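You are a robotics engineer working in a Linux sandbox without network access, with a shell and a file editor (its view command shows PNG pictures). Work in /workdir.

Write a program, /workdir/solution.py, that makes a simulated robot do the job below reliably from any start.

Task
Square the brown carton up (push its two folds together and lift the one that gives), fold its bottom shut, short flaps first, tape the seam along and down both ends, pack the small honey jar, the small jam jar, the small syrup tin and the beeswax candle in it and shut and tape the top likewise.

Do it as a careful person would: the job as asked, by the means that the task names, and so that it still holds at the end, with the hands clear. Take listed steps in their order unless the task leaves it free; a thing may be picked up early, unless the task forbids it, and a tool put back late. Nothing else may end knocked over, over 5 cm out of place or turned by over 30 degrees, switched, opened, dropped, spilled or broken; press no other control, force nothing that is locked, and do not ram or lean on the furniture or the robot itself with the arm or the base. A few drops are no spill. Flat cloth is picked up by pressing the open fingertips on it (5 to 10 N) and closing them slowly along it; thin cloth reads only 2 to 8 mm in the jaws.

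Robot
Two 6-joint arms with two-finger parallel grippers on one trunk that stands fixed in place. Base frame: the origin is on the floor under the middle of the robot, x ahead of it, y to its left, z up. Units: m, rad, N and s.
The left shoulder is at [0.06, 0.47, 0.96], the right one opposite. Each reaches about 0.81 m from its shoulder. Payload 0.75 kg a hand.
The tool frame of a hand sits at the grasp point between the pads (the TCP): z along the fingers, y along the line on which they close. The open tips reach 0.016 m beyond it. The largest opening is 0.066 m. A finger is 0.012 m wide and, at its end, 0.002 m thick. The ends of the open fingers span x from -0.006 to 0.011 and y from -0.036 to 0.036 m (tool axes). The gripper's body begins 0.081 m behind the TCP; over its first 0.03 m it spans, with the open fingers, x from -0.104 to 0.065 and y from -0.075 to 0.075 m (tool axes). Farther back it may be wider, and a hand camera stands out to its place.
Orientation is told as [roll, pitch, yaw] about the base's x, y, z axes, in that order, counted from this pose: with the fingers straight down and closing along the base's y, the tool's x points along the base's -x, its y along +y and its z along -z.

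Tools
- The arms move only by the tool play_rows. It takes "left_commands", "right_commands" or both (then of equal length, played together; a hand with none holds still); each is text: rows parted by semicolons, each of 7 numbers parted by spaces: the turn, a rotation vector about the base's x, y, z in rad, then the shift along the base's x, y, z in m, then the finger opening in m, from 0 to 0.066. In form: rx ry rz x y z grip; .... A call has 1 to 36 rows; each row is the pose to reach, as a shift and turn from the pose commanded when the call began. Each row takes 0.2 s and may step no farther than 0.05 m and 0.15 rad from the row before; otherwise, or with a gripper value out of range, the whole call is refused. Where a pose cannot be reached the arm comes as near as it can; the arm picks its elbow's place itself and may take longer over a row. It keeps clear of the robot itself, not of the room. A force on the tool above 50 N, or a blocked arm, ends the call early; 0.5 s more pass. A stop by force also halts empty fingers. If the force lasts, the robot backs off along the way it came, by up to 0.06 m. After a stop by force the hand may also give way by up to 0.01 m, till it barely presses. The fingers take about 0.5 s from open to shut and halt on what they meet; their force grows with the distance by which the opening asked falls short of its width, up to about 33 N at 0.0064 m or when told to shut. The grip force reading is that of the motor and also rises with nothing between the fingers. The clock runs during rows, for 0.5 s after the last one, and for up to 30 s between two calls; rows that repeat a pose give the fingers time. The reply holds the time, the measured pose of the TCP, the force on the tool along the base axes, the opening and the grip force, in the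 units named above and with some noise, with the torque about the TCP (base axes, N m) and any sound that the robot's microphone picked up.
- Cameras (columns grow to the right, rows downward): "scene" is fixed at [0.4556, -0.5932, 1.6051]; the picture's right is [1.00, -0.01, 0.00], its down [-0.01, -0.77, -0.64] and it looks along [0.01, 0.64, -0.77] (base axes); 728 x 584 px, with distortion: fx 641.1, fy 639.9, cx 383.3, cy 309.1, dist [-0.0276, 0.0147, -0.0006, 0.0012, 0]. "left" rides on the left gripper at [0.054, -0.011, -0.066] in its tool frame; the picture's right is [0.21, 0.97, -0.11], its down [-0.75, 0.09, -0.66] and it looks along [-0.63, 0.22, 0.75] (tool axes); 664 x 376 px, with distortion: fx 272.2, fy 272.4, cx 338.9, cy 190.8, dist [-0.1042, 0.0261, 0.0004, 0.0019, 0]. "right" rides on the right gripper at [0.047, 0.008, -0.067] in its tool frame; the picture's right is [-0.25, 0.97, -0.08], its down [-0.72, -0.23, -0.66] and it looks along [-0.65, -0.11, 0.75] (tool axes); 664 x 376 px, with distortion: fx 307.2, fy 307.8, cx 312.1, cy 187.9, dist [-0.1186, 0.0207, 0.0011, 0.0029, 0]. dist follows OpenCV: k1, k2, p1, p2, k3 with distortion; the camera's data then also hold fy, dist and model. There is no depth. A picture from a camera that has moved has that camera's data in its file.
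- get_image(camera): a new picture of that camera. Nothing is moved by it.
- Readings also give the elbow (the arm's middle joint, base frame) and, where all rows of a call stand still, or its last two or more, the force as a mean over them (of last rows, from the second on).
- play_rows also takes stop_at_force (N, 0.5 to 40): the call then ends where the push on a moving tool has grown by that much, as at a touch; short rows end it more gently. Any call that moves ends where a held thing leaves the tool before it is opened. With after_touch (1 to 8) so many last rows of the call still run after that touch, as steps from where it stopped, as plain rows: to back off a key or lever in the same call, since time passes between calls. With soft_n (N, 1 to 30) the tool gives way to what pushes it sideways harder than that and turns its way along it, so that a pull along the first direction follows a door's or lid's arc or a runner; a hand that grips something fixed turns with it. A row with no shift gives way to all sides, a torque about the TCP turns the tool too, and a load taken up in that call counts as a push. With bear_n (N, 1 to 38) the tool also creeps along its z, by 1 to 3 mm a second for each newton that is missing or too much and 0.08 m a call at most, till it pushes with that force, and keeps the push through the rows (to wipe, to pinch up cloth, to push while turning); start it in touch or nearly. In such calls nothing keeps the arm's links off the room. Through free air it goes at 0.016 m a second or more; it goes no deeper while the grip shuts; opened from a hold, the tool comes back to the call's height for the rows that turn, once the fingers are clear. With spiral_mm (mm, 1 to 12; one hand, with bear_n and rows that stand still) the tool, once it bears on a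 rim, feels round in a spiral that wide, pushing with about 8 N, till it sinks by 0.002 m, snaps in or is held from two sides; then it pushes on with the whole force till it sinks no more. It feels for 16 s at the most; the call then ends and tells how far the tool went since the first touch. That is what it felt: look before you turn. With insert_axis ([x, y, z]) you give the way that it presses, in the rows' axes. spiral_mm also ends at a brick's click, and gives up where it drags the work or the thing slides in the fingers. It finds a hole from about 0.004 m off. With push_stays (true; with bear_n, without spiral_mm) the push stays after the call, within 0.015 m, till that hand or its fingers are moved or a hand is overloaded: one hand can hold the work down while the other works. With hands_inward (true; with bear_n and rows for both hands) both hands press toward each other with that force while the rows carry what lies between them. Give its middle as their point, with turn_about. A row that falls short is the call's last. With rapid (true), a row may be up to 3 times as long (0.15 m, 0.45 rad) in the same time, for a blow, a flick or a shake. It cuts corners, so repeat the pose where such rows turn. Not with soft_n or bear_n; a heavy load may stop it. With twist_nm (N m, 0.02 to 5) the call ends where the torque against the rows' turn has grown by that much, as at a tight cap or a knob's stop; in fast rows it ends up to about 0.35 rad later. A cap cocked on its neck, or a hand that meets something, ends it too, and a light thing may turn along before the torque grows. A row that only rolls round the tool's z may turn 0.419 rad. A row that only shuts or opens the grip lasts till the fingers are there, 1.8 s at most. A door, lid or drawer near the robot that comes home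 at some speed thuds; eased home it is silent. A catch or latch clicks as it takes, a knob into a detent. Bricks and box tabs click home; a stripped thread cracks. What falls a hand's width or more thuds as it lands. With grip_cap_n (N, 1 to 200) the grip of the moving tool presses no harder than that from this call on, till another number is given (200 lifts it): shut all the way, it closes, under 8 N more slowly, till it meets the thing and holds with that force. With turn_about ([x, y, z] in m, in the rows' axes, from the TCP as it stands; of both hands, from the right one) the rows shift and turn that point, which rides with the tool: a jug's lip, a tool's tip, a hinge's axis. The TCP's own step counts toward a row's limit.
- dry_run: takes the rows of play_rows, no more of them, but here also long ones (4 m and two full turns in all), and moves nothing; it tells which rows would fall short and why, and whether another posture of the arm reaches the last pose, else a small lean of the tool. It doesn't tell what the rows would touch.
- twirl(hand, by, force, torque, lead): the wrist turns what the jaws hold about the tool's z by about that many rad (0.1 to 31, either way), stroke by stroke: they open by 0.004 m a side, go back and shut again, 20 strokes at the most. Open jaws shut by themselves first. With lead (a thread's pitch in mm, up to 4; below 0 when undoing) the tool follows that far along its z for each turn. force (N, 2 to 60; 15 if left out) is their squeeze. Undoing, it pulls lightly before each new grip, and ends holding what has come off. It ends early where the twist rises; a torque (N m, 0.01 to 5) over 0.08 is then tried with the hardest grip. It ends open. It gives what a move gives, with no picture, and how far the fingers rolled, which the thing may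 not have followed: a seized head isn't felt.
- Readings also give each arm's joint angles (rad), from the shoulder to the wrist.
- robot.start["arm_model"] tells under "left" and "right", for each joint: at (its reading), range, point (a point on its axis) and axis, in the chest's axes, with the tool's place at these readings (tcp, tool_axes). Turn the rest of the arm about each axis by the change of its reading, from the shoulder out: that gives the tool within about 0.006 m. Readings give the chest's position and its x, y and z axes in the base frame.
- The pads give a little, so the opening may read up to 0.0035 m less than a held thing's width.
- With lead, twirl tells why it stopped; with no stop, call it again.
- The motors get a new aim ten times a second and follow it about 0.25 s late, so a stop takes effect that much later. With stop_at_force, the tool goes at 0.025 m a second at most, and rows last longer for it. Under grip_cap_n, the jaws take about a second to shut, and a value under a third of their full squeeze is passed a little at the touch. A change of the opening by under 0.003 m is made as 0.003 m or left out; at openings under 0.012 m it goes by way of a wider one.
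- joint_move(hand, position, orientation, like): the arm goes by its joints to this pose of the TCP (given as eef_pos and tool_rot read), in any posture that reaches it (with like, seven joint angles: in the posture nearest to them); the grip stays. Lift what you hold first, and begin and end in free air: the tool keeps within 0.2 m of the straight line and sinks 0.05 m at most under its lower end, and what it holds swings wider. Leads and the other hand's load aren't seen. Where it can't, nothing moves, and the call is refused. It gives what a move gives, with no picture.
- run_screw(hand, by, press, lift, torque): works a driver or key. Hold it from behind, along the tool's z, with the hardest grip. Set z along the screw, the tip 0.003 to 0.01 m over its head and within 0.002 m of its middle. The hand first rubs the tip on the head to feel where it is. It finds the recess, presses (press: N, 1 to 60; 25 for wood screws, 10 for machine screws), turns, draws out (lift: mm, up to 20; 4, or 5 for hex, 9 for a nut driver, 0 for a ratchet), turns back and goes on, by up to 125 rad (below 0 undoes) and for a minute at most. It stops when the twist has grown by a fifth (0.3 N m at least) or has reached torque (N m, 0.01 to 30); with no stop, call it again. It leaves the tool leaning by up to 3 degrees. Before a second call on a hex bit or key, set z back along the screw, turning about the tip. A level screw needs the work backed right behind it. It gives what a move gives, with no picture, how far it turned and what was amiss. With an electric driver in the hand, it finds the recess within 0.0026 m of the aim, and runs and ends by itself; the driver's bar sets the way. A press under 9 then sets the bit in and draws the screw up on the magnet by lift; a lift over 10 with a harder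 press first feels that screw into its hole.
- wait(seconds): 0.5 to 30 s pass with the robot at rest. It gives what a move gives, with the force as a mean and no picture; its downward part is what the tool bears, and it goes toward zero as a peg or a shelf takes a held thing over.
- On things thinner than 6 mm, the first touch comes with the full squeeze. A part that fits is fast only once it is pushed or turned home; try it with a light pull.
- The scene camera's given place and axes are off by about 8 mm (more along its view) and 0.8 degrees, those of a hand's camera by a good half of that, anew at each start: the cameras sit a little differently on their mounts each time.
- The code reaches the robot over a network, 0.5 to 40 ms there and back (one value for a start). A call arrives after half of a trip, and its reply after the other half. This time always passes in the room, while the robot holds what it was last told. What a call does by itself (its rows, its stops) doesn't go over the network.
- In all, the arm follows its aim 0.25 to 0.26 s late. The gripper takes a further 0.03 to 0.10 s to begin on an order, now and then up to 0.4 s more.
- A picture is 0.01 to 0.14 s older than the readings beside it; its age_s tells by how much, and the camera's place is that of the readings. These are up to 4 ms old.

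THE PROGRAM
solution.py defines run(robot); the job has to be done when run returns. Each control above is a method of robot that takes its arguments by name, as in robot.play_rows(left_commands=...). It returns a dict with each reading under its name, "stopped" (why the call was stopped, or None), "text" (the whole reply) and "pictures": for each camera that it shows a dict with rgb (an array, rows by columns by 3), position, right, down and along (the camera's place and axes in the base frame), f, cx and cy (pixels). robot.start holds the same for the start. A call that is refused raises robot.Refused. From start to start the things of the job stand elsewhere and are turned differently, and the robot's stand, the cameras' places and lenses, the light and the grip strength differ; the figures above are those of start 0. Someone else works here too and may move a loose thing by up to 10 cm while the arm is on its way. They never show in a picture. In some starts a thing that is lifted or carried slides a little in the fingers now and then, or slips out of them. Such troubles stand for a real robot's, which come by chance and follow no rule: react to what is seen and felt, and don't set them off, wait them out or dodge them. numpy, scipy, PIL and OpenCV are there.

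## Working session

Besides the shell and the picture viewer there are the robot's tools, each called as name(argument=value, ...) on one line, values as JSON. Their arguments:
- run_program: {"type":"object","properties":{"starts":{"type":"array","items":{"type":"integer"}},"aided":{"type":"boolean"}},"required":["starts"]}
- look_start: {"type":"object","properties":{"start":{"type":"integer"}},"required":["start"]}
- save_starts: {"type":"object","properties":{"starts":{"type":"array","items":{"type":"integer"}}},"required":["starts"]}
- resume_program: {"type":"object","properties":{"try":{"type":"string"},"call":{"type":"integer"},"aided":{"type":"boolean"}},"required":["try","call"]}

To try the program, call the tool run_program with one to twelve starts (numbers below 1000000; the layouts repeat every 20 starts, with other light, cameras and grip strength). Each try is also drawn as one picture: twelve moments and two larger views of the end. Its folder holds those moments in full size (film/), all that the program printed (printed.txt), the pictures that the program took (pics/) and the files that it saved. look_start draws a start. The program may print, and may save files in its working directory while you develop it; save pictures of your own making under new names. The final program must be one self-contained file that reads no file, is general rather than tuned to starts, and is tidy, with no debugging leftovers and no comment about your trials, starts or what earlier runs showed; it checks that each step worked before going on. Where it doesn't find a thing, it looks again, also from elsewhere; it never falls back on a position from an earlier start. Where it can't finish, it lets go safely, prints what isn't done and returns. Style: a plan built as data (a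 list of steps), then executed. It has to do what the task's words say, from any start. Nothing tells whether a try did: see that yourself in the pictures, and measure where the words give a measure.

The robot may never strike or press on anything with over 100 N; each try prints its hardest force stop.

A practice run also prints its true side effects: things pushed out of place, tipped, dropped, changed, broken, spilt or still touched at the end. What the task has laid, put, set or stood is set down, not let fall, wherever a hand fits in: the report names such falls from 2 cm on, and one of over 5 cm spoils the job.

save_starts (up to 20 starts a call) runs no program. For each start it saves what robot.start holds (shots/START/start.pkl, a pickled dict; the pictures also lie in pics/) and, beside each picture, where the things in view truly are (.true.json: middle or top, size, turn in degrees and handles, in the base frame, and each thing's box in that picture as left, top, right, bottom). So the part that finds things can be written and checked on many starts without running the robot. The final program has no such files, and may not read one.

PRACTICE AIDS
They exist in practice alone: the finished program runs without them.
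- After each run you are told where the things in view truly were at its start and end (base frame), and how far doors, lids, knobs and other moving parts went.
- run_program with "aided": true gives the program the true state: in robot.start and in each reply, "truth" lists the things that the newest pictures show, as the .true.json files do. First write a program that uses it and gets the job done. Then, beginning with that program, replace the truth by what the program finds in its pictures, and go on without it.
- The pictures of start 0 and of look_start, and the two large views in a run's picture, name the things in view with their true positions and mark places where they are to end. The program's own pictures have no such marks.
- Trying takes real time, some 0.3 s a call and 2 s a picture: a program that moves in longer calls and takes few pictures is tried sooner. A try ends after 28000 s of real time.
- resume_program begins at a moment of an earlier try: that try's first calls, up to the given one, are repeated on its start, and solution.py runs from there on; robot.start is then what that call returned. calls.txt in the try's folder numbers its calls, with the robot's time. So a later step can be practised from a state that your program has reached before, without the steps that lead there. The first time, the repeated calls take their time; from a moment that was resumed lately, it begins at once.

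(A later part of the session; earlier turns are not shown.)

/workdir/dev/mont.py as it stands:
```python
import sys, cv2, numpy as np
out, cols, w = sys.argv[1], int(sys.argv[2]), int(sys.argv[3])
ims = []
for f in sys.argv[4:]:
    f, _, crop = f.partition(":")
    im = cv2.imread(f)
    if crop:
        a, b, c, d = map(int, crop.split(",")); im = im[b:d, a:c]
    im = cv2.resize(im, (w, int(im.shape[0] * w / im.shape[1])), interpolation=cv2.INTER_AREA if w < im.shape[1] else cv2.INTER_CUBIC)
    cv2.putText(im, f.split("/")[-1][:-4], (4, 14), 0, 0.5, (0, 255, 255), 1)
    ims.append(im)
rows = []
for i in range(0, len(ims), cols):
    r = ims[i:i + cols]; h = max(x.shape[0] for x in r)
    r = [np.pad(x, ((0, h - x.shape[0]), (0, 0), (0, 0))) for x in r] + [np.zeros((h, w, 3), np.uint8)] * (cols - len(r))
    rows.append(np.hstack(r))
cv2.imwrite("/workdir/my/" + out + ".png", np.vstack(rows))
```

```bash
cd /workdir/dev; grep -n "def learn_cast" -A16 p2_flat.py; sed -n 1,345p p7_job.py
```

```text
71:def learn_cast(camera, views):
72-    """The card is the one large patch of even light brown ahead of the robot; its tone tells the camera's cast."""
73-    grid = lattice(np.arange(0.25, 0.65, 0.01), np.arange(-0.3, 0.3, 0.01), [TABLE_GUESS]).reshape(-1, 3)
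74-    samples = []
75-    for view in views:
76-        pixels = view.project(grid)
77-        samples.append(view.tones(pixels[view.holds(pixels)]) + camera.cast - CARD_TONE)
78-    samples = np.vstack(samples)
79-    if len(samples) >= 300:
80-        likelihoods = np.exp(-0.5 * np.sum((samples / (0.12, 0.14, 0.25)) ** 2, axis=1))
81-        scaled = samples / (0.012, 0.012, 0.12)
82-        crowd = max((np.sum((scaled - trial) ** 2, axis=1) < 1 for trial in scaled[::len(scaled) // 300]), key=likelihoods.dot)
83-        camera.cast = samples[crowd].mean(axis=0)
84-
85-
86-def rough_flat(views):
87-    """Slides and turns the flat carton's rectangle over a map of where the pictures show card."""


# ---------------------------------------------------------------- the job

# Where the carton is worked on: the azimuth of its seam, and the y and the least x of its middle.
MIDWAY, ACROSS, ASLANT, DRAWN_IN = (90, 0.0, 0.41), (90, -0.04, 0.41), (133, -0.07, 0.41), (128, -0.08, 0.35)
# The posture in which the right wrist bends through to its other side, with the gun hanging nose down.
GUN_UP = vec(0.0, -0.05, 1.85, 0, 0.3, -0.5)
GUN_READY = GUN_UP * (1, 1, 1, 1, -1, 1)
# Stations of the gun's roller: y along the seam, z over the top, and by how many degrees the handle leads.
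WALL = HALF_LENGTH + 0.014
BESIDE_WALL = (-WALL - 0.03, -0.036, -50)
ROUND_EDGE = [(-WALL - 0.012, 0.016, -45), (-WALL + 0.003, 0.038, -20), (-0.107, 0.036, 0)]
# Places in the carton that the left short flap passes when it is folded in.
SLOTS = ((0.034, -0.07), (-0.03, -0.052), (0.036, 0.003), (-0.034, 0.011))


def path_of(arm, beats):
    return [point for beat in beats.values() for point in beat.get(arm, ())]


def apart(frame, other):
    """How far the carton's ends move from one frame to the other."""
    return max(norm(frame @ end - other @ end) for end in (Y * HALF_LENGTH, Y * -HALF_LENGTH))


def standing(frame, shear=0.0, on_flaps=True):
    carton = Carton(np.r_[frame.p, rad(heading(frame.R[:, 0]))])
    carton.shear[0], carton.on_flaps = rad(shear), on_flaps
    return carton


class Job(Worker):

    def __init__(self, robot):
        super().__init__(robot)
        self.packed, self.give, self.tape_aim = {}, 0.0, 0.0
        self.views, self.inspected = [], None

    def workplace(self, azimuth, y, least_x=0.41):
        """A frame on the table for the carton, its seam at this azimuth, as near to the robot as the table's edge allows."""
        for x in np.arange(least_x, 0.53, 0.005):
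            frame = Pose((x, y, self.level), spin(Z, azimuth - 90))
            if self.table.distance(frame @ ring(0.095, -0.1)).max() < 0:
                break
        return frame

    def squaring(self, x, stop_turn=0, pry_turn=0, pry_tilt=32):
        """The moves that open the flat carton out; x is where along the folds the hands work."""
        left, right = self.arms
        frame = self.flat.frame @ Pose(X * x)

        def stop(y, z):
            return frame @ Pose((0, y, z), aim(-90 + stop_turn, 42, -90))

        def pry(y, z, angle=0):
            tilt = np.interp(angle, (55, 116), (32, pry_tilt))
            return frame @ Pose((0, y, z), aim(90 + pry_turn, tilt, 90)) @ Pose(Y * OPEN / 2)

        def lift(*stages):
            return [pry(-0.12 - radius * math.cos(rad(angle)), CARD + radius * math.sin(rad(angle)), angle) for angle, radius in stages]

        return {"ready": {left: [(stop(0.13, 0.03), 0.0)], right: [(pry(-0.303, 0.03), OPEN)]},
                "down": {left: [stop(0.13, 0.001)], right: [pry(-0.303, 0.01)]},
                "touch": {left: [stop(0.122, 0.001)], right: [pry(-0.289, 0.01)]},
                "crack": {left: [stop(0.122, 0.001)], right: lift((8, 0.169), (16, 0.169), (24, 0.169))},
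                "lift": {left: [stop(0.123, 0.001)], right: lift((40, 0.169), (55, 0.169))},
                "erect": {left: [stop(0.125, 0.001)], right: lift((70, 0.16), (82, 0.159), (96, 0.158))},
                "give way": {left: [stop(0.155, 0.04), (stop(0.27, 0.12), OPEN)]},
                "overbend": {right: lift((106, 0.157), (116, 0.157), (125, 0.159), *[(131, 0.161)] * 3,
                                         (122, 0.17), (109, 0.176), (96, 0.18), (88, 0.21))}}

    def crack_open(self, beats, force):
        """Pushes the folds together at the level of their creases and lifts the right one, if it gives."""
        left, right = self.arms

        def squeeze(beat, push):
            inward = {left: -self.flat.frame.R[:, 1], right: unit(beat[left][-1].p - beat[right][-1] @ (Y * -OPEN / 2))}
            self.go({arm: [arm.pressing(pose, (inward[arm] - Z * 0.18) * push) + Z * trims[arm] for pose in path + path[-1:]]
                     for arm, path in beat.items()}, step=0.007); self.say("touch", F=self.flat.frame)
            return ((left.pose.p - right.pose @ (Y * -OPEN / 2)) @ self.flat.frame.R)[1:]

        trims = {left: 0, right: 0}
        squeeze(beats["down"], 0)
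        for share in (0.25, 0.5, 0.75, 1):
            squeeze({arm: [beats["down"][arm][0].blend(beats["touch"][arm][0], share)] for arm in self.arms}, 0)
            for arm in self.arms:
                trims[arm] += 0.6 * (beats["touch"][arm][0].p[2] - arm.pose.p[2])
        squeeze(beats["touch"], 4)
        span = norm(squeeze(beats["touch"], force))
        if abs(span - 0.411) > 0.01:
            raise Trouble("a hand has missed its fold")
        given = span - norm(squeeze(beats["crack"], force)); note("span %.4f given %.4f" % (span, given))
        if given < 0.003:
            squeeze(beats["touch"], 7)
            squeeze(beats["down"], 0)
            raise Trouble("the fold does not give")
        if given > 0.022 or abs(norm(squeeze(beats["lift"], 7) - (0.24, 0)) - 0.171) > 0.009:
            raise Trouble("a hand has slipped off its fold")

    def square_up(self):
        left, right = self.arms
        if self.attempt:
            views, self.carton = self.look("scene"), None
            for arm, place in itertools.product(self.arms, (*HIGH_LOOKS[:3], REST)):
                self.travel(arm, mirrored(arm, *place), OPEN)
                views += self.look(arm)
            self.find_flat(views, 100)
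        x, *pry = self.easiest(right, lambda x, *pry: path_of(right, self.squaring(x, 0, *pry)),
                               variants((0, -0.025, 0.025), (0, 12, -12, 24, -24), (32, 45, 58)))
        stop = self.easiest(left, lambda *stop: path_of(left, self.squaring(x, *stop)), variants((0, 12, -12, 24, 36)))
        beats = self.squaring(x, *stop, *pry)
        self.make_room({arm: path_of(arm, beats) for arm in self.arms},
                       np.c_[self.flat.frame @ stroke((-0.12, 0.12, 0.02), (0.12, 0.12, 0.02), 16), [0.02] * 16])
        self.mark("parked")
        for arm, [(pose, opening)] in beats["ready"].items():
            self.travel(arm, pose, opening)
        self.crack_open(beats, (16 + 2 * self.attempt) * self.firmness)
        flat, self.flat.place = self.flat.frame, None
        for name, beat in list(beats.items())[5:]:
            self.go(beat, step=0.03 if name == "give way" else 0.014); self.say(name, F=flat)
        self.carton = standing(flat @ Pose(Y * -0.049), -25)
        self.carton.lying = True

    def working_room(self):
        """Balls that cover the table where the carton is worked on."""
        spots = lattice(np.linspace(-0.07, 0.07, 4), np.linspace(-0.17, 0.17, 8), [0.04]).reshape(-1, 3)
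        frames = [self.workplace(*place) for place in stroke(MIDWAY, ASLANT, 3)]
        return np.vstack([np.c_[frame @ spots, np.full(len(spots), 0.045)] for frame in frames]
                         + [self.sweep(arm, path)[1] for arm, path in self.flipping(frames[0], frames[0]).items()])

    def make_room(self, paths, *more):
        """Sets aside what stands in the way of the hands' paths, of more balls or of later work."""
        wanted = np.vstack([self.sweep(arm, path)[1] for arm, path in paths.items()] + [self.working_room(), *more])
        for item in self.in_the_way(wanted):
            if item is not self.gun:
                self.set_aside(item, wanted)

    def track(self, views):
        """Fits the model of the carton to the views; tells whether they show it."""
        fit, carton = fit_carton(self.carton, views, 4)
        if fit < 0.6 or apart(carton.frame, self.carton.frame) > 0.035:
            fit, carton = max((fit, carton), fit_carton(self.carton, views, 11), key=lambda result: result[0])
        if fit > 0.48:
            self.carton = carton
        note("fit %.2f" % fit)
        return fit > 0.48

    def inspect(self, *arms):
        """Looks at the carton, each hand toward its own end wall, and brings the model of it up to date."""
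        if self.inspected == self.reply["clock"]:
            return
        target, self.views = self.carton.frame @ (Z * 0.015), []
        for distance, spread, pitch in ((0.38, 38, 45), (0.43, 55, 60)):
            for arm in arms or self.arms:
                inward = heading(self.carton.frame.R[:, 1] * -arm.side)
                azimuth = np.clip(heading(target - arm.shoulder), inward - spread, inward + spread)
                self.views += self.look_at(arm, target, distance, azimuth, pitch)
            self.views += self.look("scene")
            if self.track(self.views):
                self.inspected = self.reply["clock"]
                return
        raise Trouble("the carton is not to be seen as it should be")

    def expect(self, shear, *flaps):
        """Checks that the carton is no more out of square than that, and that each flap's angle is within its range."""
        self.inspect(*(arm for arm in self.arms if not arm.has_card))
        if abs(deg(self.carton.shear[0])) > shear:
            raise Trouble("the carton is not square")
        for name, angle, (low, high) in zip(("far", "left", "near", "right"), np.degrees(self.carton.flaps), flaps):
            if not low <= angle <= high:
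                raise Trouble(f"the {name} flap stands at {angle:.0f} degrees")

    def work(self, paths, step=0.012):
        """Goes along the paths at a pace fit for touching things."""
        self.go({arm: path + path[-1:] for arm, path in paths.items()}, step=step, turn=0.1); self.peek()

    def pinch(self, arm, pose, opening, *then):
        self.travel(arm, backed(pose, 0.05), opening)
        self.go({arm: [pose, pose, *then] + [0.0] * 4}, step=0.015); self.say("pinch %.4f" % arm.width, [arm], F=self.carton.frame)
        if not arm.has_card:
            raise Trouble("the fingers missed the flap")

    def let_go(self, arm):
        self.go({arm: [0.03] * 3 + [backed(arm.goal, 0.05)]}, step=0.02)

    def stand_up(self):
        """Takes the lying carton by its upper bottom flap and tips it onto its top flaps; the hand keeps hold of it."""
        self.inspect()
        right, lying = self.right, self.carton
        foot = lying.hinge(2)[0] - Z * (2 * HALF_HEIGHT + FLAP)

        def tipping(tilt, y, azimuth):
            grip = Pose(lying.on_flap(0, 0, FLAP - 0.028, 0, -0.04) - foot, aim(90, tilt))
            start = Pose(lying.frame @ foot, lying.foot.R)
            end = self.workplace(azimuth, y) @ Pose(foot * (1, 1, 0) - lying.skew)
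            path = [start.blend(end, share) @ Pose(Z * lift, spin(Y, angle - 90)) @ grip for angle, share, lift in
                    ((20, 0, 0), (35, 0.2, 0.02), (50, 0.55, 0.02), (65, 0.9, 0.015), (75, 1.05, 0.008), (83, 1.03, 0.002), (90, 1, 0))]
            astride = Pose(lying.frame @ (grip.p + foot), path[0].R)
            return [backed(astride, 0.05), astride, *path, backed(path[-1], 0.05)]

        tilt, y, azimuth = self.easiest(right, tipping, variants((20, 10, 30, 0), (-0.04, -0.06, -0.09, -0.12), (100, 90)))
        _, astride, raised, *path, _ = tipping(tilt, y, azimuth)
        self.pinch(right, astride, OPEN, 0.016, 0.016, raised)
        self.carton = standing(self.workplace(azimuth, y) @ Pose(lying.skew * -0.65), deg(lying.shear[0]) * 0.65)
        try:
            self.work({right: path})
            self.inspect(self.left)
        except Trouble:
            self.carton = lying
            raise

    def bending(self, arm, side, path, extra=0.0):
        """Aims that move the fingertips along the path over a flap with the push that its crease takes."""
        frame = self.carton.frame
        return [arm.pressing(pose, frame.R @ self.carton.resistance(side, frame.inv() @ pose.p, extra)) for pose in path]

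    def against(self, arm, hold, side, path):
        """Aims that keep the pinching hand at its hold while the other one bends a flap along the path."""
        frame = self.carton.frame
        return [arm.pressing(hold, frame.R @ self.carton.resistance(side, frame.inv() @ pose.p) * (-0.7, -0.7, 0)) for pose in path]

    def carry(self, paths, opening, force, carton):
        """Clamps the carton between both hands at the paths' second poses and lets go of it at their last but one."""
        self.make_room(paths)
        for arm, path in paths.items():
            self.travel(arm, path[0], opening)
        self.settle({arm: path[0] for arm, path in paths.items()}, 0.003, 1)
        pushes = [unit(b.p - a.p) * force for a, b in zip(paths[self.left], paths[self.right])][1:]
        self.work({arm: [path[1], arm.pressing(path[1], pushes[0] * arm.side)] for arm, path in paths.items()})
        self.carton = carton
        self.work({arm: [arm.pressing(pose, push * arm.side) for pose, push in zip(path[1:-1], pushes)] for arm, path in paths.items()})
        self.go({arm: path[-2:] for arm, path in paths.items()}, step=0.01)

    def slide(self, target):
        """With a hand at each end wall, turns the carton like the target frame and then pushes it there along its seam."""
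        start, paths = self.carton.foot, {}
        height = self.carton.top.p[2] - self.level - 0.028
        frames = [start.blend(Pose(start.p, target.R), share) for share in np.linspace(0, 1, 5)] + [target]
        for arm in self.arms:
            def sliding(tilt, lean):
                hand = spin(-Y, lean) @ aim(-90 * arm.side, tilt)
                return [frame @ Pose((0, arm.side * (HALF_LENGTH + off), height), hand)
                        for frame, off in ((start, 0.03), *((frame, 0.006) for frame in frames), (target, 0.03))]

            paths[arm] = sliding(*self.easiest(arm, sliding, variants((50, 41, 32), (0, 15, -15, 30))))
        self.carry(paths, OPEN, 3 * len(self.packed), self.carton.moved(target))

    def drag(self, target, again):
        """Draws the carton over the table to the target frame by a long flap; the fuller it is, the more it trails the hand.

        The nearer hand is preferred, and when it is done again, the one whose end has stayed behind.
        """
        def preference(arm):
            end = Y * HALF_LENGTH * arm.side
            return -norm(start @ end - goal @ end) if again else norm(arm.shoulder - start.p)

        carton, start, goal = self.carton, self.carton.frame, self.carton.moved(target).frame
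        shares = np.linspace(0, 1 + 0.005 * len(self.packed) / max(apart(start, goal), 0.06), 6)
        for arm, side in itertools.product(sorted(self.arms, key=preference), (2, 0)):
            def dragging(tilt, roll):
                path = [start.blend(goal, share) @ carton.grip(side, deg(carton.flaps[side]), arm.side, tilt, roll) for share in (*shares, 1)]
                return [backed(path[0], 0.05), *path, backed(path[-1], 0.05)]

            others = [solid for number, solid in enumerate(carton.solids()) if number != 4 + side]
            choices = [choice for choice in variants((30, 40, 20, 50, 60), (0, 180)) if gap(hand_balls(dragging(*choice)[1], 0.03), others) > 0]
            with contextlib.suppress(Trouble):
                _, *path, _ = dragging(*self.easiest(arm, dragging, choices))
                break
        else:
            raise Trouble("no hand can draw the carton to its workplace")
        self.pinch(arm, path[0], 0.03); note("easiest", "packing - drag d")
        self.carton = carton.moved(target)
        self.work({arm: path}, step=0.01)
        self.let_go(arm)

    def bring(self, station, leeway):
        """Makes sure that the carton stands near enough to a workplace. Drawn along its seam it might tip, so that way it is slid."""
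        target = self.workplace(*station)
        for again in range(4):
            self.inspect()
            way = apart(self.carton.foot, target)
            if way < leeway + 0.003 * again:
                return
            if abs((target.inv() @ self.carton.foot.p)[1]) > 0.8 * way:
                self.slide(target)
            else:
                self.drag(target, again)
        raise Trouble("the carton does not stay at its workplace")

    def fold_first(self):
        """With the right hand holding the far flap, pushes the carton square and folds the left short flap so far in that it stays down."""
        left, right = self.arms
        if not right.has_card:
            self.bring(ACROSS, 0.03)

            def gripped(tilt):
                pose = self.carton.frame @ self.carton.grip(0, deg(self.carton.flaps[0]), -1, tilt)
                return [backed(pose, 0.05), pose]

            self.pinch(right, gripped(*self.easiest(right, gripped, variants((20, 30, 40, 48))))[1], 0.05)
        self.inspect(left)
        clearance = 0.03 + HALF_WIDTH * abs(math.tan(self.carton.shear[0]))
        carton = standing(self.carton.foot @ Pose(self.carton.skew), 0, self.carton.on_flaps)
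        carton.flaps, hold = self.carton.flaps, right.goal

        def push(angle, off=0.003):
            reach, tilt, x = (np.interp(angle, (22, 60, 92, 112, 145), values) for values in
                              ((0.066, 0.066, 0.06, 0.046, 0.038), (52, 52, 62, 48, 21), (0.032, 0.028, 0.028, 0.01, 0.002)))
            return carton.frame @ Pose(carton.on_flap(1, angle, reach, off, -x), aim(-90, tilt))

        self.travel(left, push(0, clearance), OPEN)
        self.carton = carton
        self.work({left: [push(0)]})
        for angles, opening, extra in (((15, 30), OPEN, 0), ((45, 60, 75, 90), 0.056, 0), ((105, 120, 133, 145), 0.05, 0), ((145,), 0.05, 0.15)):
            path = [push(angle) for angle in angles]
            self.work({left: [(pose, opening) for pose in self.bending(left, 1, path, extra)], right: self.against(right, hold, 1, path)}, step=0.01)
        self.work({left: [push(120), push(90), push(80, 0.04)], right: [hold]}, step=0.02)
        carton.flaps[1] = rad(84)
        self.let_go(right)

    def fold_long(self):
        """The left hand turns the far flap over the short ones, which the right hand presses down by turns; then the near flap follows."""
        left, right = self.arms
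        self.bring(ACROSS, 0.05); self.mark("across")
        carton = self.carton
        frame = carton.frame

        def gripped(tilt, *angles):
            return [frame @ carton.grip(0, angle, 1, tilt, 180) for angle in angles or (0, 25, 50, 74)]

        def short(side, angle, reach, x=0.013):
            return frame @ Pose(carton.on_flap(side, angle, reach, 0.003) + X * x, spin(X, 16) @ spin(-Y, 15) @ aim(-25, 0))

        def far(turn, tilt):
            return [frame @ Pose(carton.on_flap(0, angle, 0.045, off, -0.02), aim(turn, tilt)) for angle, off in ((72, 0.05), (72, 0.003), (90, 0.003))]

        def near(turn, tilt):
            return [frame @ Pose(carton.on_flap(2, angle, np.interp(angle, (45, 90), (0.068, 0.052)), 0.003), aim(turn, tilt))
                    for angle in np.linspace(deg(carton.flaps[2]) - 15, 90, 8)]

        tilt, = self.easiest(left, gripped, variants((62, 70, 55)))
        hold, = gripped(tilt, deg(carton.flaps[0]))
        self.pinch(left, hold, 0.04)
        first, *path = [short(3, angle, np.interp(angle, (30, 70), (0.056, 0.066)), 0.045) for angle in np.linspace(deg(carton.flaps[3]) - 30, 96, 7)]
```

```bash
cd /workdir/dev; cat p4_carton.py; cat ../runs/126_start902/printed.txt ../runs/126_start901/printed.txt
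```

```text
# ---------------------------------------------------------------- the opened carton

HALF_WIDTH, HALF_LENGTH, HALF_HEIGHT, FLAP, CARD = 0.0868, 0.1218, 0.0505, 0.0866, 0.0035
SHORT_HINGE = 0.0467
LONG_FLAPS, SHORT_FLAPS = [0, 2], [1, 3]
ACROSS_SEAM = np.linspace(-0.048, 0.048, 25)
# Points round a panel, the ways along its edges and the ways out, as shares of its middle and its half sides.
PANEL_EDGES = np.stack([(X + out + along * share, along, out) for along, out in ((Y, Z), (Y, -Z), (Z, Y), (Z, -Y))
                        for share in np.linspace(-0.85, 0.85, 10 if along[1] else 5)], axis=1)
# Which of the eight panels' points lie on the flaps' free edges.
FREE_EDGES = np.outer(np.arange(8) >= 4, PANEL_EDGES[2, :, 2] >= 0).ravel()


class Carton:
    """The opened carton. Its frame is at its middle, y along the seam and z toward the flaps that are worked on.

    Sides 0 to 3 face +x, +y, -x and -y. A flap's angle counts inward from upright.
    """

    def __init__(self, place):
        self.place = np.array(place, float)
        self.shear = np.zeros(1)
        self.flaps = np.zeros(4)
        self.lying = False
        self.on_flaps = True
        self.taped = False

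    def moved(self, foot):
        """A copy that stands at this frame on the table."""
        carton = copy.deepcopy(self)
        carton.place = np.r_[foot.p, rad(heading(foot.R[:, 0]))]
        return carton

    @property
    def foot(self):
        """The frame on the table under its middle."""
        return table_frame(self.place)

    @property
    def frame(self):
        return self.foot @ self.tipped(0 if self.lying else 90)

    @property
    def top(self):
        """The frame at the middle of the seam."""
        return self.frame @ Pose(Z * (HALF_HEIGHT + CARD / 2))

    def tipped(self, degrees):
        """Its frame over the table when it is raised so far from lying on its near wall."""
        side = HALF_WIDTH * math.cos(self.shear[0]) + CARD / 2
        end = HALF_HEIGHT + (FLAP if self.on_flaps else CARD / 2)
        return Pose(Z * (side * math.cos(rad(degrees)) + end * math.sin(rad(degrees))), spin(Y, degrees - 90))

    @property
    def skew(self):
        """How far the shear has shifted the far wall."""
        return HALF_WIDTH * vec(math.cos(self.shear[0]) - 1, math.sin(self.shear[0]), 0)

    def hinge(self, side):
        """The middle of a flap's hinge, half the hinge as a vector, and the way inward."""
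        across_carton = HALF_WIDTH * vec(math.cos(self.shear[0]), math.sin(self.shear[0]), 0)
        middle, half = (across_carton, Y * HALF_LENGTH) if side in LONG_FLAPS else (Y * HALF_LENGTH, -across_carton)
        sign = 1 if side < 2 else -1
        height = HALF_HEIGHT if side in LONG_FLAPS else SHORT_HINGE
        return middle * sign + Z * height, half * sign, unit(np.cross(Z, half * sign))

    def on_flap(self, side, degrees, reach, off=0.0, along=0.0):
        """A point off the outer face of a flap at this angle, that far from its hinge."""
        middle, half, inward = self.hinge(side)
        c, s = math.cos(rad(degrees)), math.sin(rad(degrees))
        return middle + unit(half) * along + reach * (c * Z + s * inward) + off * (s * Z - c * inward)

    def grip(self, side, degrees, end, tilt, roll=0):
        """The fingertips' pose that pinches a long flap from the left (1) or right (-1), at its very end if no short flap stands there."""
        hinge = Pose(self.hinge(side)[0], spin(Y, degrees * (side - 1)))
        return hinge @ Pose((0, end * (0.09 if self.flaps[2 - end] > 1 else 0.045), 0.057), aim(-90 * end, tilt, roll))

    def flap_through(self, side, point):
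        """The angle of the flap whose outer face touches the point, and the point's distance from the hinge."""
        middle, _, inward = self.hinge(side)
        across_hinge, up = (point - middle) @ inward, (point - middle)[2]
        reach = math.hypot(across_hinge, up)
        return deg(math.atan2(across_hinge, up) + 0.003 / reach), reach

    def resistance(self, side, point, extra=0.0):
        """The force at this point that bends the flap from where it rests to there."""
        angle, reach = self.flap_through(side, point)
        rest = deg(self.flaps[side])
        torque = np.interp(angle, (rest, 15 + rest + abs(rest) / 2), (0, 0.28 if side in LONG_FLAPS else 0.2)) + extra
        return (self.on_flap(side, angle, 0, -1) - self.on_flap(side, angle, 0)) * torque / reach

    def panels(self):
        """Walls, then flaps, each as its middle and two half sides in the base frame."""
        walls, flaps = [], []
        depth = HALF_HEIGHT + FLAP * self.on_flaps
        for side, angle in enumerate(self.flaps):
            middle, half, inward = self.hinge(side)
            up = Z * (middle[2] + depth - 0.004 * (self.on_flaps and side in SHORT_FLAPS)) / 2
            out = (math.cos(angle) * Z + math.sin(angle) * inward) * FLAP / 2
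            walls.append((middle - up, half, up))
            flaps.append((middle + out, half - unit(half) * 0.0038, out))
        frame = self.frame
        return np.array(walls + flaps) @ frame.R.T + np.outer((1, 0, 0), frame.p)

    def solids(self):
        return [Solid(Pose(middle, np.column_stack([unit(a), unit(b), unit(np.cross(a, b))])), (norm(a), norm(b), CARD / 2))
                for middle, a, b in self.panels()]

    def edges(self):
        """Points on the edges of all panels, the ways along the edges and the ways out from them."""
        return (PANEL_EDGES[:, None] @ self.panels()).reshape(3, -1, 3)


def edge_field(view, blur):
    """The way that edges run round each pixel, as a complex number of twice their angle; about 1 long on a clear edge."""
    colours = contrasts(view.smooth)
    slope = np.gradient(colours, axis=0) - 1j * np.gradient(colours, axis=1)
    field = np.sum(slope ** 2, axis=2) / (np.sum(np.abs(slope) ** 2, axis=2) + 0.01)
    return cv2.GaussianBlur(np.dstack([field.real, field.imag]), (0, 0), blur) @ (1, 1j) * math.hypot(1, blur * 0.7)


def edge_fit(carton, fields, shifts=np.zeros((1, 3)), chosen=True):
    """For each shift of the carton and each point on its edges: how clearly a view shows it, or nan where none could."""
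    (points, along, _), solids, fits = carton.edges(), carton.solids(), []
    for view, field in fields.items():
        pose = view.pose
        seen = chosen & in_sight(points, pose.p, solids)
        run = (view.project(points[seen] + along[seen] * 0.01, pose) - view.project(points[seen], pose)) @ (1, 1j)
        pixels = view.project(points[seen] + shifts[:, None], pose)
        columns, rows = np.moveaxis(np.clip(pixels + 0.5, 0, view.size - 1).astype(int), -1, 0)
        fit = (field[rows, columns] * np.exp(-2j * np.angle(run))).real
        fits.append(np.where(view.holds(pixels) & view.shows(pixels), fit.clip(0, 1), np.nan))
    return np.hstack(fits)


def search_place(carton, views, count):
    """Tries places, turns and shears so many steps round those that the carton is thought to have, and keeps the best."""
    fields, steps = {view: edge_field(view, 4) for view in views}, np.arange(-count, count + 1)
    shifts = lattice(steps * 0.01, steps * 0.01, [0]).reshape(-1, 3)
    trials = itertools.product(carton.place + np.outer(steps, (0, 0, 0, rad(4))), carton.shear + np.unique(steps // 2)[:, None] * rad(6))
    results = []
    for carton.place, carton.shear in trials:
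        gains = np.nansum(edge_fit(carton, fields, shifts) - 0.2, axis=1)
        results.append((gains.max(), carton.place + np.r_[shifts[gains.argmax()], 0], carton.shear))
    _, carton.place, carton.shear = max(results, key=lambda result: result[0])


def search_flaps(carton, fields):
    """Tries each flap at all angles at which it can rest and keeps the best; in doubt, the one that it is thought to have."""
    for side in LONG_FLAPS + SHORT_FLAPS + LONG_FLAPS:
        expected, results = carton.flaps[side], []
        for carton.flaps[side] in np.radians(range(-40, 93, 4)):
            surprise = min(abs(carton.flaps[side] - expected), 1.0)
            results.append((np.nansum(edge_fit(carton, fields, chosen=FREE_EDGES) - 0.3) - 5 * surprise, carton.flaps[side]))
        carton.flaps[side] = max(results)[1]


def refine_carton(carton, views):
    """Fits place, shear and flap angles to the edges that lie near to where they are thought to be."""
    def misses():
        points = carton.edges()[0]
        return np.concatenate([np.sum((view.project(points[good], pose) - found) * weights, axis=1)
                               for view, pose, (good, found, weights) in zip(views, poses, matches)])

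    poses = [view.pose for view in views]
    unknowns = [(values, values.copy(), spreads) for values, spreads in
                ((carton.place, vec(0.02, 0.02, 1e-5, 0.1)), (carton.shear, vec(0.1)), (carton.flaps, np.full(4, 1e-4 if carton.taped else 0.05)))]
    for reach in (0.008, 0.005, 0.003):
        points, along, out = carton.edges()
        matches = []
        for view, pose in zip(views, poses):
            found, normals, span, change = strongest_edges(view, points, along, out, reach)
            good = (change > 0.25) & view.holds(found) & in_sight(points, pose.p, carton.solids())
            matches.append((good, found[good], (normals / (1 + span / 2)[:, None])[good]))
        adjust(unknowns, misses)


def fit_carton(carton, views, count):
    """How well the views show the edges of a copy of the carton that is fitted to them, from 0 to 1, and that copy."""
    carton, fields = copy.deepcopy(carton), {view: edge_field(view, 2) for view in views}
    search_place(carton, views, count)
    refine_carton(carton, views)
    if not carton.taped:
        search_flaps(carton, fields)
    refine_carton(carton, views)
    fit = edge_fit(carton, fields)
    return np.nansum(fit) / max(np.isfinite(fit).sum(), 150), carton


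def tape_seen(carton, views):
    """For rows of points across the seam, from one end wall over the top to the other: where the views show tape, and where anything."""
    end = HALF_LENGTH + CARD / 2
    seam = np.vstack([stroke((0, -end, -0.022), (0, -end, -0.008), 3), stroke(Y * -0.11, Y * 0.11, 19), stroke((0, end, -0.012), (0, end, -0.038), 3)])
    points = carton.top @ (seam[:, None] + np.outer(ACROSS_SEAM, X))
    taped = shown = False
    for view in views:
        pixels = view.project(points)
        seen = view.holds(pixels) & view.shows(pixels) & in_sight(points, view.pose.p, carton.solids())
        taped, shown = taped | seen & (view.tones(pixels)[..., :2].sum(axis=-1) > 0.75), shown | seen
    return taped, shown


def is_whole(taped, shown):
    """Whether the tape that is seen lies over all of the seam and down both ends."""
    middle = len(ACROSS_SEAM) // 2
    return taped[:, middle].mean() >= 0.7 and not (shown & ~taped)[:, middle].any()
Could not fold the bottom's other flaps: the right flap stands at -20 degrees
Could not fold the bottom's other flaps: the right flap stands at -28 degrees
The job is done.
Could not tape the top: the tape does not take on the seam
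Could not take the hands clear: the move was stopped in row 7 (right hand): the held thing left the tool; the commanded pose is now the measured one
The job is done.
```

```bash
cd /workdir/dev; sed -n 345,700p p7_job.py
```

```text
        first, *path = [short(3, angle, np.interp(angle, (30, 70), (0.056, 0.066)), 0.045) for angle in np.linspace(deg(carton.flaps[3]) - 30, 96, 7)]
        self.travel(right, first, 0.0)
        path.append(short(3, 96, 0.06))
        self.work({right: self.bending(right, 3, path), left: self.against(left, hold, 3, path)})
        self.work({left: gripped(tilt, 12, 24)})
        for side, angle in ((1, 40), (3, 52)):
            self.work({right: [short(4 - side, 55, 0.072), short(side, 55, 0.072), right.pressing(short(side, 92, 0.072), Z * -4)]})
            self.work({left: gripped(tilt, angle - 7, angle)})
        self.go({right: [backed(short(3, 92, 0.072), 0.11)]})
        self.work({left: gripped(tilt, 60, 74)})
        carton.flaps[[0, 1, 3]] = np.radians([72, 88, 88])
        over, *flat = far(*self.easiest(right, far, variants((103, 90, 115), (38, 45, 30))))
        self.travel(right, over)
        self.work({right: [flat[0], right.pressing(flat[0], Z * -5)]})
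        self.work({left: [(*gripped(tilt, 70), 0.012)] * 2 + [backed(*gripped(tilt, 70), 0.06)]}, step=0.015)
        self.work({right: [right.pressing(flat[1], Z * -22 * self.firmness)]})
        carton.flaps[[0, 1, 3]] = rad(90)
        first, *path = near(*self.easiest(left, near, variants((-40, -25, -55), (36, 28, 20))))
        self.travel(left, first, 0.0)
        self.work({left: self.bending(left, 2, path[:3])})
        self.work({left: self.bending(left, 2, path[3:]) + [left.pressing(path[-1], Z * -9)]})
        self.go({left: [path[-1] + Z * 0.085], right: [flat[1], flat[1] + Z * 0.085]}, step=0.015)
        carton.flaps[:] = np.radians([50, 87, 50, 87]); self.peek("folded")

    # ------------------------------------------------------------ taping

    def lift_gun(self):
        right = self.right

        def grasp():
            ways = [way[1:] for way in self.grasps(self.gun) if way[1] is right]
            if not ways:
                raise Trouble("the right hand cannot get at the tape gun")
            return ways[0]

        self.pick(self.gun, grasp)
        self.go({right: [self.hoisted(right.goal + Z * -0.03)]}, step=0.01)

    def take_gun(self):
        right = self.right
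        self.lift_gun()
        self.travel(right, right.place(GUN_UP))
        self.swing(right, right.place(GUN_READY), GUN_READY)

    def return_gun(self):
        right = self.right
        if right.q[4] < 0:
            self.travel(right, right.place(GUN_READY))
            self.swing(right, right.place(GUN_UP), GUN_UP)
        if self.gun.place is None:
            self.shift_gun(0)
            self.travel(right, self.hoisted(self.gun.home @ self.held[right][1].inv())); self.gunsay("hoisted %.4f" % (right.width - self.held[right][2]), Pose())
            self.put(right, self.gun.home)
            self.release(right)

    def hoisted(self, pose):
        """The hand's pose so high over this one that the gun's nose is free however it sags; from now on the arm allows for that."""
        right, held = self.right, self.held[self.right][1]
        right.bulk = np.vstack([carried(self.gun.balls, held @ self.gun.sagged(angle)) for angle in (0, 22, 45)])
        return pose + (Z * 0.17 + (right.shoulder - pose.p) * (0.065, 0.065, 0))

    def straighten_gun(self, top):
        """The heavy gun sags in the jaws when it is lifted; now that it hangs, a left fingertip pushes it back by its side plate."""
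        left, right = self.arms
        self.travel(right, self.gun_at(top, 0.03, 0.09, 20))
        held = self.held[right][1]

        def nudge(turn, tilt):
            return [Pose(right.pose @ held @ self.gun.sagged(angle) @ self.gun.plate, top.R @ aim(turn, tilt)) for angle in (55, 40, 25, 10, 0)]

        first, *path = nudge(*self.easiest(left, nudge, variants((-130, -120), (75, 85, 65))))
        self.travel(left, first, 0.0); self.gunsay("sagged", top)
        self.work({left: path}, step=0.01)
        self.settle({left: path[-1]}); self.gunsay("straight", top); self.peek("settled")
        self.go({left: [backed(path[-2], 0.06)]})
        right.bulk, self.held[right], self.give = carried(self.gun.balls, held), (self.gun, held, right.width), 0.0

    def gun_at(self, top, *station):
        """The hand's pose that has the roller at the station."""
        return top @ Pose(X * self.tape_aim) @ self.gun.rolling(*station) @ self.held[self.right][1].inv()

    def roller_over(self, top):
        return top.inv() @ self.right.pose @ self.held[self.right][1] @ self.gun.roller

    def shift_gun(self, give, slide=0.0):
        """Takes note that the gun stands turned in the jaws by that much; it walks out of them a little as it turns."""
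        gun, held, width = self.held[self.right]
        turn, self.give, pivot = give - self.give, give, held.inv().p
        held = held @ Pose(pivot, spin(Z, turn)) @ Pose(X * (slide + 0.00027 * abs(turn)) - pivot)
        self.held[self.right] = gun, held, width

    def roll(self, top, stations, push=np.zeros(3)):
        """Takes the roller through the stations (y, z, lean) with a push; tells whether tape was heard to come off the roll.

        A push on a wall may turn the gun in the jaws; how far shows in how much they are pried apart.
        """
        right = self.right
        _, held, width = self.held[right]
        path = [right.pressing(self.gun_at(top, *station), top.R @ push, held @ self.gun.roller) for station in stations]
        self.heard = ""
        self.go({right: path + path[-1:]}, step=0.008, turn=0.07)
        give = np.interp(right.width - width, (0.0002, 0.001, 0.0042, 0.0083, 0.014), (0, 5, 16, 23.5, 32))
        self.shift_gun(math.copysign(give, -stations[-1][0])); self.gunsay("roll", top)
        return "rip" in self.heard

    def run_wall(self, top, stations, force, limit):
        """Rolls along an end wall, pressing harder till the tape is heard to take; returns the roller's y at each station."""
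        inward, felt = Y * -np.sign(stations[0][0]), []
        for station in stations:
            for _ in range(9):
                give = self.give
                taken = self.roll(top, [station], inward * force)
                is_firm = abs(self.give - give) < 2
                if taken or (is_firm and force > limit + self.attempt):
                    break
                force += 2 * is_firm
            felt.append(self.roller_over(top)[1])
        return felt

    def start_strip(self, top, force):
        """Lays the tape up the right end wall and onto the top; returns the top's frame as it was felt."""
        felt = self.run_wall(top, stroke((-WALL, -0.04, -50), (-WALL, 0.008, -50), 4), force, 8)
        top = top @ Pose(Y * np.clip(felt[2] + WALL, -0.003, 0.012))
        self.shift_gun(0)
        self.roll(top, ROUND_EDGE)
        self.roll(top, [(-0.107, 0.012, 0)], Z * -8)
        if self.roller_over(top)[2] < 0.002:
            raise Trouble("the roller has missed the top")
        self.shift_gun(self.give, self.roller_over(top)[2] - 0.012)
        return top

    def run_seam(self, top, stations):
        """Rolls along the top. Tape takes only close to the seam, so till it is heard all the way, the roller tries again to either side.

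        Returns the top's frame, shifted toward where it took.
        """
        for aside in (0, -0.008, -0.016, 0.009):
            lane = top @ Pose(X * aside)
            if aside:
                self.roll(lane, stations[::-1] + (0, 0.02, 0))
                self.roll(lane, stations[:1] - (0.003, 0, 0), Z * -8)
            self.roll(lane, stations, Z * -8)
            if self.heard.count("rip") >= np.ptp(stations[:, 0]) // 0.042:
                return top.blend(lane, 0.8)
        raise Trouble("the tape does not take on the seam")

    def lay_tape(self):
        """Lays one strip up the right end wall, along the seam and down the left end wall, and tears it off."""
        left, right = self.arms
        self.inspect(left)
        top = self.carton.top

        def astride(turn, tilt):
            return [top @ Pose((0, 0.02, z), aim(-90 + turn, tilt)) for z in (0.075, 0.02, 0.002)]

        def behind(tilt):
            return [top @ Pose((x, y, z), aim(-130, tilt)) for x, y, z in ((0.15, 0.06, 0.05), (0.035, -0.02, 0.03), (0.03, -0.02, 0.002))]

        def over_stand(z):
            return next((WALL, z, lean) for lean in range(65, 0, -2) if gap(hand_balls(self.gun_at(top, WALL, z, lean), 0), [STAND]) > 0)

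        self.straighten_gun(top)
        self.travel(right, self.gun_at(top, *BESIDE_WALL))
        over, lower, hold = astride(*self.easiest(left, astride, variants((0, -12), (45, 38, 30))))
        self.travel(left, over, OPEN)
        self.work({left: [lower, (hold, 0.04), left.pressing(hold, Z * -22 * self.firmness)]})
        self.carton.flaps[:] = rad(90); self.mark("start")
        top = self.start_strip(top, 6.5)
        if "snap" in self.heard:
            self.roll(top, [*ROUND_EDGE[::-1], BESIDE_WALL])
            top = self.start_strip(top, 8.5)
        top = self.run_seam(top, stroke((-0.107, 0.012, 0), (-0.04, 0.012, 0), 3))
        aside, lower, hold_again = behind(*self.easiest(left, behind, variants((45, 52, 38, 60))))
        self.go({left: [hold, over, (aside, 0.0)]}, step=0.02)
        self.carton.taped = True
        top = self.run_seam(top, stroke((-0.04, 0.012, 0), (0.095, 0.012, 28), 6))
        top = top @ Pose(Z * np.clip(self.roller_over(top)[2] - 0.012, -0.01, 0.003))
        self.roll(top, [(0.119, 0.012, 28)], Z * -8)
        self.roll(top, [(0.124, 0.036, 35), (WALL, 0.038, 60), (WALL + 0.015, 0.01, 65), (WALL + 0.012, -0.009, 65)])
        self.work({left: [lower, hold_again, left.pressing(hold_again, Z * -22 * self.firmness)]}, step=0.02)
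        down = [over_stand(z) for z in (-0.007, -0.027, -0.046)]
        self.run_wall(top, down, 4.5, 10)
        for station in (down[-1] + vec(0.022, 0, -13), (0.175, -0.035, 30), (0.175, 0.07, 30)):
            self.roll(top, [station])
        self.go({left: [hold_again, lower, aside]}, step=0.02)

    def taping_place(self):
        """The aslant workplace, drawn in as far as the gun needs to start clear of the leaflet."""
        for place in stroke(ASLANT, DRAWN_IN, 5):
            gun = standing(self.workplace(*place), 0, self.carton.on_flaps).top @ self.gun.rolling(*BESIDE_WALL)
            if gap(carried(self.gun.balls, gun), self.leaflet.solids()) > 0.03:
                break
        return place

    def tape(self):
        """Lays a strip, unless a whole one is there already, and leaves the gun where it came from."""
        if not self.attempt:
            self.tape_aim = 0.005
        if not (self.carton.taped and is_whole(*self.tape_found())):
            self.bring(self.taping_place(), 0.06 if self.carton.taped else 0.025); self.mark("aslant")
            self.travel(self.left, mirrored(self.left, *REST))
            self.take_gun(); self.mark("gun")
            self.lay_tape(); self.mark("laid")
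        elif self.gun.is_astray:
            self.lift_gun()
        self.return_gun()

    def tape_found(self):
        self.inspect()
        taped, shown = tape_seen(self.carton, self.views)
        self.carton.taped = taped.any(axis=1).mean() > 0.6
        return taped, shown

    def check_tape(self):
        """Checks the strip; if it lies to one side, a next one is aimed better."""
        taped, shown = self.tape_found()
        if self.carton.taped:
            self.tape_aim -= np.sum(taped * ACROSS_SEAM) / taped.sum()
        note("tape", "".join(".#"[int(a)] if b else " " for a, b in zip(taped[:, 12], shown[:, 12])), "aim %.4f" % self.tape_aim)
        if not is_whole(taped, shown):
            raise Trouble("the tape has gaps")

    # ------------------------------------------------------------ turning over and packing

    def flipping(self, start, end):
        """The paths on which the level fingers clamp the end walls, lift the carton and roll it half a turn."""
        stages = [(start, 0.109, 0, 0.03), (start, 0.109, 0, 0), *((start.blend(end, turn / 180), 0.195, turn, 0) for turn in range(0, 181, 15)),
                  (end, 0.082, 180, 0), (end, 0.092, 180, 0.025)]
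        return {arm: [foot @ Pose((0, arm.side * (HALF_LENGTH + 0.002 + off), height),
                                  aim(-90 * arm.side, 90 if 0 < turn < 180 else 86, 180 + arm.side * (turn - 25)))
                      for foot, height, turn, off in stages] for arm in self.arms}

    def turn_over(self):
        """Brings the carton to where both hands can clamp it, and rolls it onto its taped bottom."""
        place = self.workplace(*MIDWAY)
        self.inspect()
        if apart(self.carton.foot, place) > 0.04:
            self.slide(place)
            self.inspect(); self.mark("across")
        self.carry(self.flipping(self.carton.foot, place), 0.05, 10, standing(place, 0, False))

    def flare(self):
        """Bends both long flaps a little outward, so that a hand passes between them."""
        self.bring(ACROSS, 0.06)
        carton, paths = self.carton, {}
        for arm, side in zip(self.arms, (2, 0)):
            def flaring(tilt, turn):
                stages = [(angle, 0.066) for angle in (deg(carton.flaps[side]) + 22, -10, -36, -36, 5)] + [(10, 0.11)]
                return [carton.frame @ Pose(carton.on_flap(side, *stage, -0.004), aim(turn - 90 * arm.side, tilt)) for stage in stages]

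            paths[arm] = flaring(*self.easiest(arm, flaring, variants((38, 30, 44), (0, -15, -30))))
            self.travel(arm, paths[arm][0], 0.0)
        self.work(paths)
        carton.flaps[LONG_FLAPS] = rad(-11)

    def packing(self, item, limit=4.0):
        """A grasp of the item, and a frame in a free slot at which that hand can set it down."""
        floor = self.carton.frame @ Pose(Z * (1.5 * CARD - HALF_HEIGHT))
        walls = self.carton.solids()
        others = [part.solid(floor @ place) for other, place in self.packed.items() for part in other.parts]
        slots = [slot for slot in SLOTS[:2 if len(self.packed) < 2 else 4] if all(norm(place.p[:2] - slot) > 0.03 for place in self.packed.values())]
        kinds = {(arm, *grip.R[2].round(2), width): (cost, arm, grip, width) for cost, arm, grip, width in self.grasps(item)[::-1]}
        options = []
        for (cost, arm, grip, width), slot, azimuth in itertools.product(kinds.values(), slots, range(0, 360, 15)):
            place = Pose((*slot, 0), spin(Z, azimuth - heading(grip.R[:, 2])))
            pose = floor @ place @ grip
            slack = min(ease(arm, pose + Z * rise) for rise in (0, 0.1, 0.21))
            if slack > 0.04 and gap(carried(item.balls, floor @ place), others) > 0:
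                balls = np.vstack([hand_balls(pose + Z * rise, width + 0.008) for rise in np.arange(0, 0.1, 0.015)])
                strain = arm.strain(arm.joints(pose + Z * 0.21))
                tightness = (200 * max(0, 0.016 - gap(balls, walls)) + 30 * max(0, 0.005 - gap(balls, others))
                             + 3 * max(0, strain - 8.1))
                if tightness < limit:
                    options.append((cost + tightness + max(0, 0.3 - slack), arm, grip, width, floor, place))
        if not options:
            raise Trouble(f"no hand gets the {item.name} into the carton")
        return min(options, key=lambda option: option[0])[1:]

    def shift_for(self, plan, side):
        """Leaves the carton where it is or draws it to where the plan works out, toward that side if it can; tells whether it does."""
        here = self.carton.place
        for y in (None, *vec(0.06, 0.09, 0.02, -0.02, -0.06, -0.09) * side):
            station = (90, y) if y else None
            if station:
                self.carton.place = np.r_[self.workplace(*station).p, 0]
            try:
                plan()
            except Trouble:
                continue
            finally:
                self.carton.place = here
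            if station:
                self.bring(station, 0.02)
            return True
        return False

    def pack(self, item):
        if item in self.packed:
            return
        side = np.sign(item.place[1])
        self.inspect()
        if not any(self.shift_for(lambda: self.packing(item, limit), side) for limit in (1.2, 2.2)):
            wanted = np.c_[[self.workplace(90, 0.09 * side).p, item.frame.p], (0.15, 0.02)]
            self.shift_for(lambda: self.parking(item, wanted), -side)
            self.set_aside(item, wanted)
            self.shift_for(lambda: self.packing(item, 2.2), side)
        arm, _, _, floor, place = self.pick(item, lambda: self.packing(item))
        pose = floor @ place @ self.held[arm][1].inv()
        if ease(arm, arm.goal + Z * 0.05) > 0.02:
            self.go({arm: [arm.goal + Z * 0.05]}, step=0.01)
        self.travel(self.other(arm), mirrored(self.other(arm), *REST))
        self.travel(arm, pose + Z * 0.21)
        self.go({arm: [pose + Z * 0.09] * 2}, step=0.02)
        self.settle({arm: pose + Z * 0.09}, 0.002, 2)
        self.put(arm, floor @ place)
        self.packed[item], item.home, item.place = place, item.frame, None
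        self.release(arm); self.mark("put")
        self.go({arm: [pose + Z * 0.18]})

    def check_packed(self, item):
        """Checks that the spot where the item was felt to stand lies between the carton's walls as they are now seen."""
        self.inspect()
        if np.any(np.abs(self.carton.frame.inv() @ item.home.p)[:2] > (HALF_WIDTH, HALF_LENGTH)):
            item.place = np.r_[item.home.p[:2], self.level, 0]
            del self.packed[item]
            raise Trouble(f"the {item.name} is not in the carton")

    def back_off(self, arm):
        """Takes all push off the hand, lets go of card, and draws the hand back or up from what it touches."""
        def room(shift):
            return [gap(hand_balls(arm.pose + shift * share, arm.width), self.obstacles()) for share in (0, 0.25, 0.5, 0.75, 1)]

        self.go({arm: [arm.pose] + [0.03] * 3 * arm.has_card})
        shift = max(arm.pose.R[:, 2] * -0.045 + Z * 0.01, Z * 0.05, key=lambda shift: sum(room(shift)))
        if room(shift)[0] < 0.01:
            self.go({arm: [arm.pose + shift]}, step=0.015)

    def clear_hands(self):
        """Sets down what the hands hold, looks for what they have lost and brings them to rest."""
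        lost = {arm: self.held[arm] for arm in self.emptied()}
        for arm, (thing, held, _) in lost.items():
            thing.place = np.r_[(arm.pose @ held).p[:2], self.level, 0]
            self.empty(arm)
        for arm in self.arms:
            with contextlib.suppress(Trouble):
                self.back_off(arm)
            if arm is self.right:
                self.return_gun()
            if arm in self.held:
                self.set_down(arm, self.held[arm][0].home)
            if arm in lost:
                thing = lost[arm][0]
                self.seek(thing, arm, has_fallen=True)
                thing.is_astray = apart(thing.frame, thing.home) > 0.035
            self.travel(arm, mirrored(arm, *REST), OPEN)
```

```bash
cd /workdir/dev; ls ../runs/126_start902/pics | grep png | sed -n 36,100p | tr '\n' ' '; echo; ls ../runs/126_start901/pics | grep png | tail -42 | tr '\n' ' '; ls ../runs/126_start901/film
```

```text
066_right.png 069_left.png 070_scene.png 082_left.png 083_scene.png 111_left.png 113_right.png 114_scene.png 120_left.png 121_scene.png 133_left.png 135_right.png 136_scene.png 161_left.png 163_right.png 164_scene.png 170_left.png 172_right.png 173_scene.png 197_left.png 199_right.png 200_scene.png 207_left.png 209_right.png 210_scene.png 216_left.png 218_right.png 219_scene.png 242_left.png 244_right.png 245_scene.png 252_left.png 254_right.png 255_scene.png 258_right.png 259_scene.png 267_left.png 268_scene.png 309_left.png 311_right.png 312_scene.png 319_left.png 321_right.png 322_scene.png 331_left.png 333_right.png 334_scene.png 339_left.png 341_right.png 342_scene.png 344_left.png 345_scene.png 361_left.png 363_right.png 364_scene.png 371_left.png 373_right.png 374_scene.png 376_right.png 377_scene.png 394_left.png 396_right.png 397_scene.png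 404_left.png 406_right.png 
346_scene.png 348_left.png 349_scene.png 365_left.png 367_right.png 368_scene.png 375_left.png 377_right.png 378_scene.png 380_right.png 381_scene.png 394_left.png 396_right.png 397_scene.png 401_left.png 402_scene.png 412_left.png 414_right.png 415_scene.png 437_left.png 439_right.png 440_scene.png 446_left.png 448_right.png 449_scene.png 452_right.png 453_scene.png 461_left.png 462_scene.png 502_scene.png 505_right.png 507_right.png 510_left.png 512_right.png 513_scene.png 516_right.png 517_scene.png 525_left.png 526_scene.png 565_left.png 567_right.png 568_scene.png 00_0s.png
01_92s.png
02_130s.png
03_235s.png
04_412s.png
05_565s.png
06_635s.png
07_734s.png
08_868s.png
09_1004s.png
10_1032s.png
11_1153s.png
```

```bash
cd /workdir/dev; python3 mont.py a 3 480 ../runs/126_start902/pics/{161_left,163_right,164_scene,197_left,199_right,200_scene,242_left,244_right,245_scene}.png; python3 mont.py b 4 390 ../runs/126_start901/film/{08,09,10,11}*.png ../runs/126_start901/pics/{462_scene,502_scene,513_scene,568_scene}.png; sed -n 463,503p ../runs/126_start901/calls.txt | cut -c1-150
```

```text
463 987.8 s joint_move
464 988.5 s play_rows
465 988.5 s get_image
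466 993.3 s play_rows
467 994.1 s joint_move
468 994.1 s get_image
469 995.7 s play_rows
470 995.7 s get_image
471 997.8 s play_rows
472 1000.6 s play_rows
473 1000.6 s get_image
474 1004.0 s play_rows
475 1004.0 s get_image
476 1004.1 s get_image
477 1008.1 s play_rows
478 1011.4 s play_rows
479 1011.5 s get_image
480 1011.5 s get_image
481 1013.5 s play_rows
482 1016.4 s play_rows
483 1017.1 s play_rows
484 1020.7 s play_rows
485 1027.3 s play_rows
486 1028.7 s joint_move
487 1031.4 s play_rows
488 1031.5 s get_image
489 1031.5 s get_image
490 1037.7 s play_rows
491 1042.1 s play_rows
492 1045.9 s play_rows
493 1046.6 s play_rows
494 1047.7 s play_rows
495 1053.0 s play_rows
496 1056.8 s play_rows
497 1060.0 s play_rows
498 1061.9 s play_rows
499 1063.3 s play_rows
500 1064.6 s play_rows
501 1065.9 s play_rows
502 1066.9 s play_rows
503 1073.8 s play_rows
```

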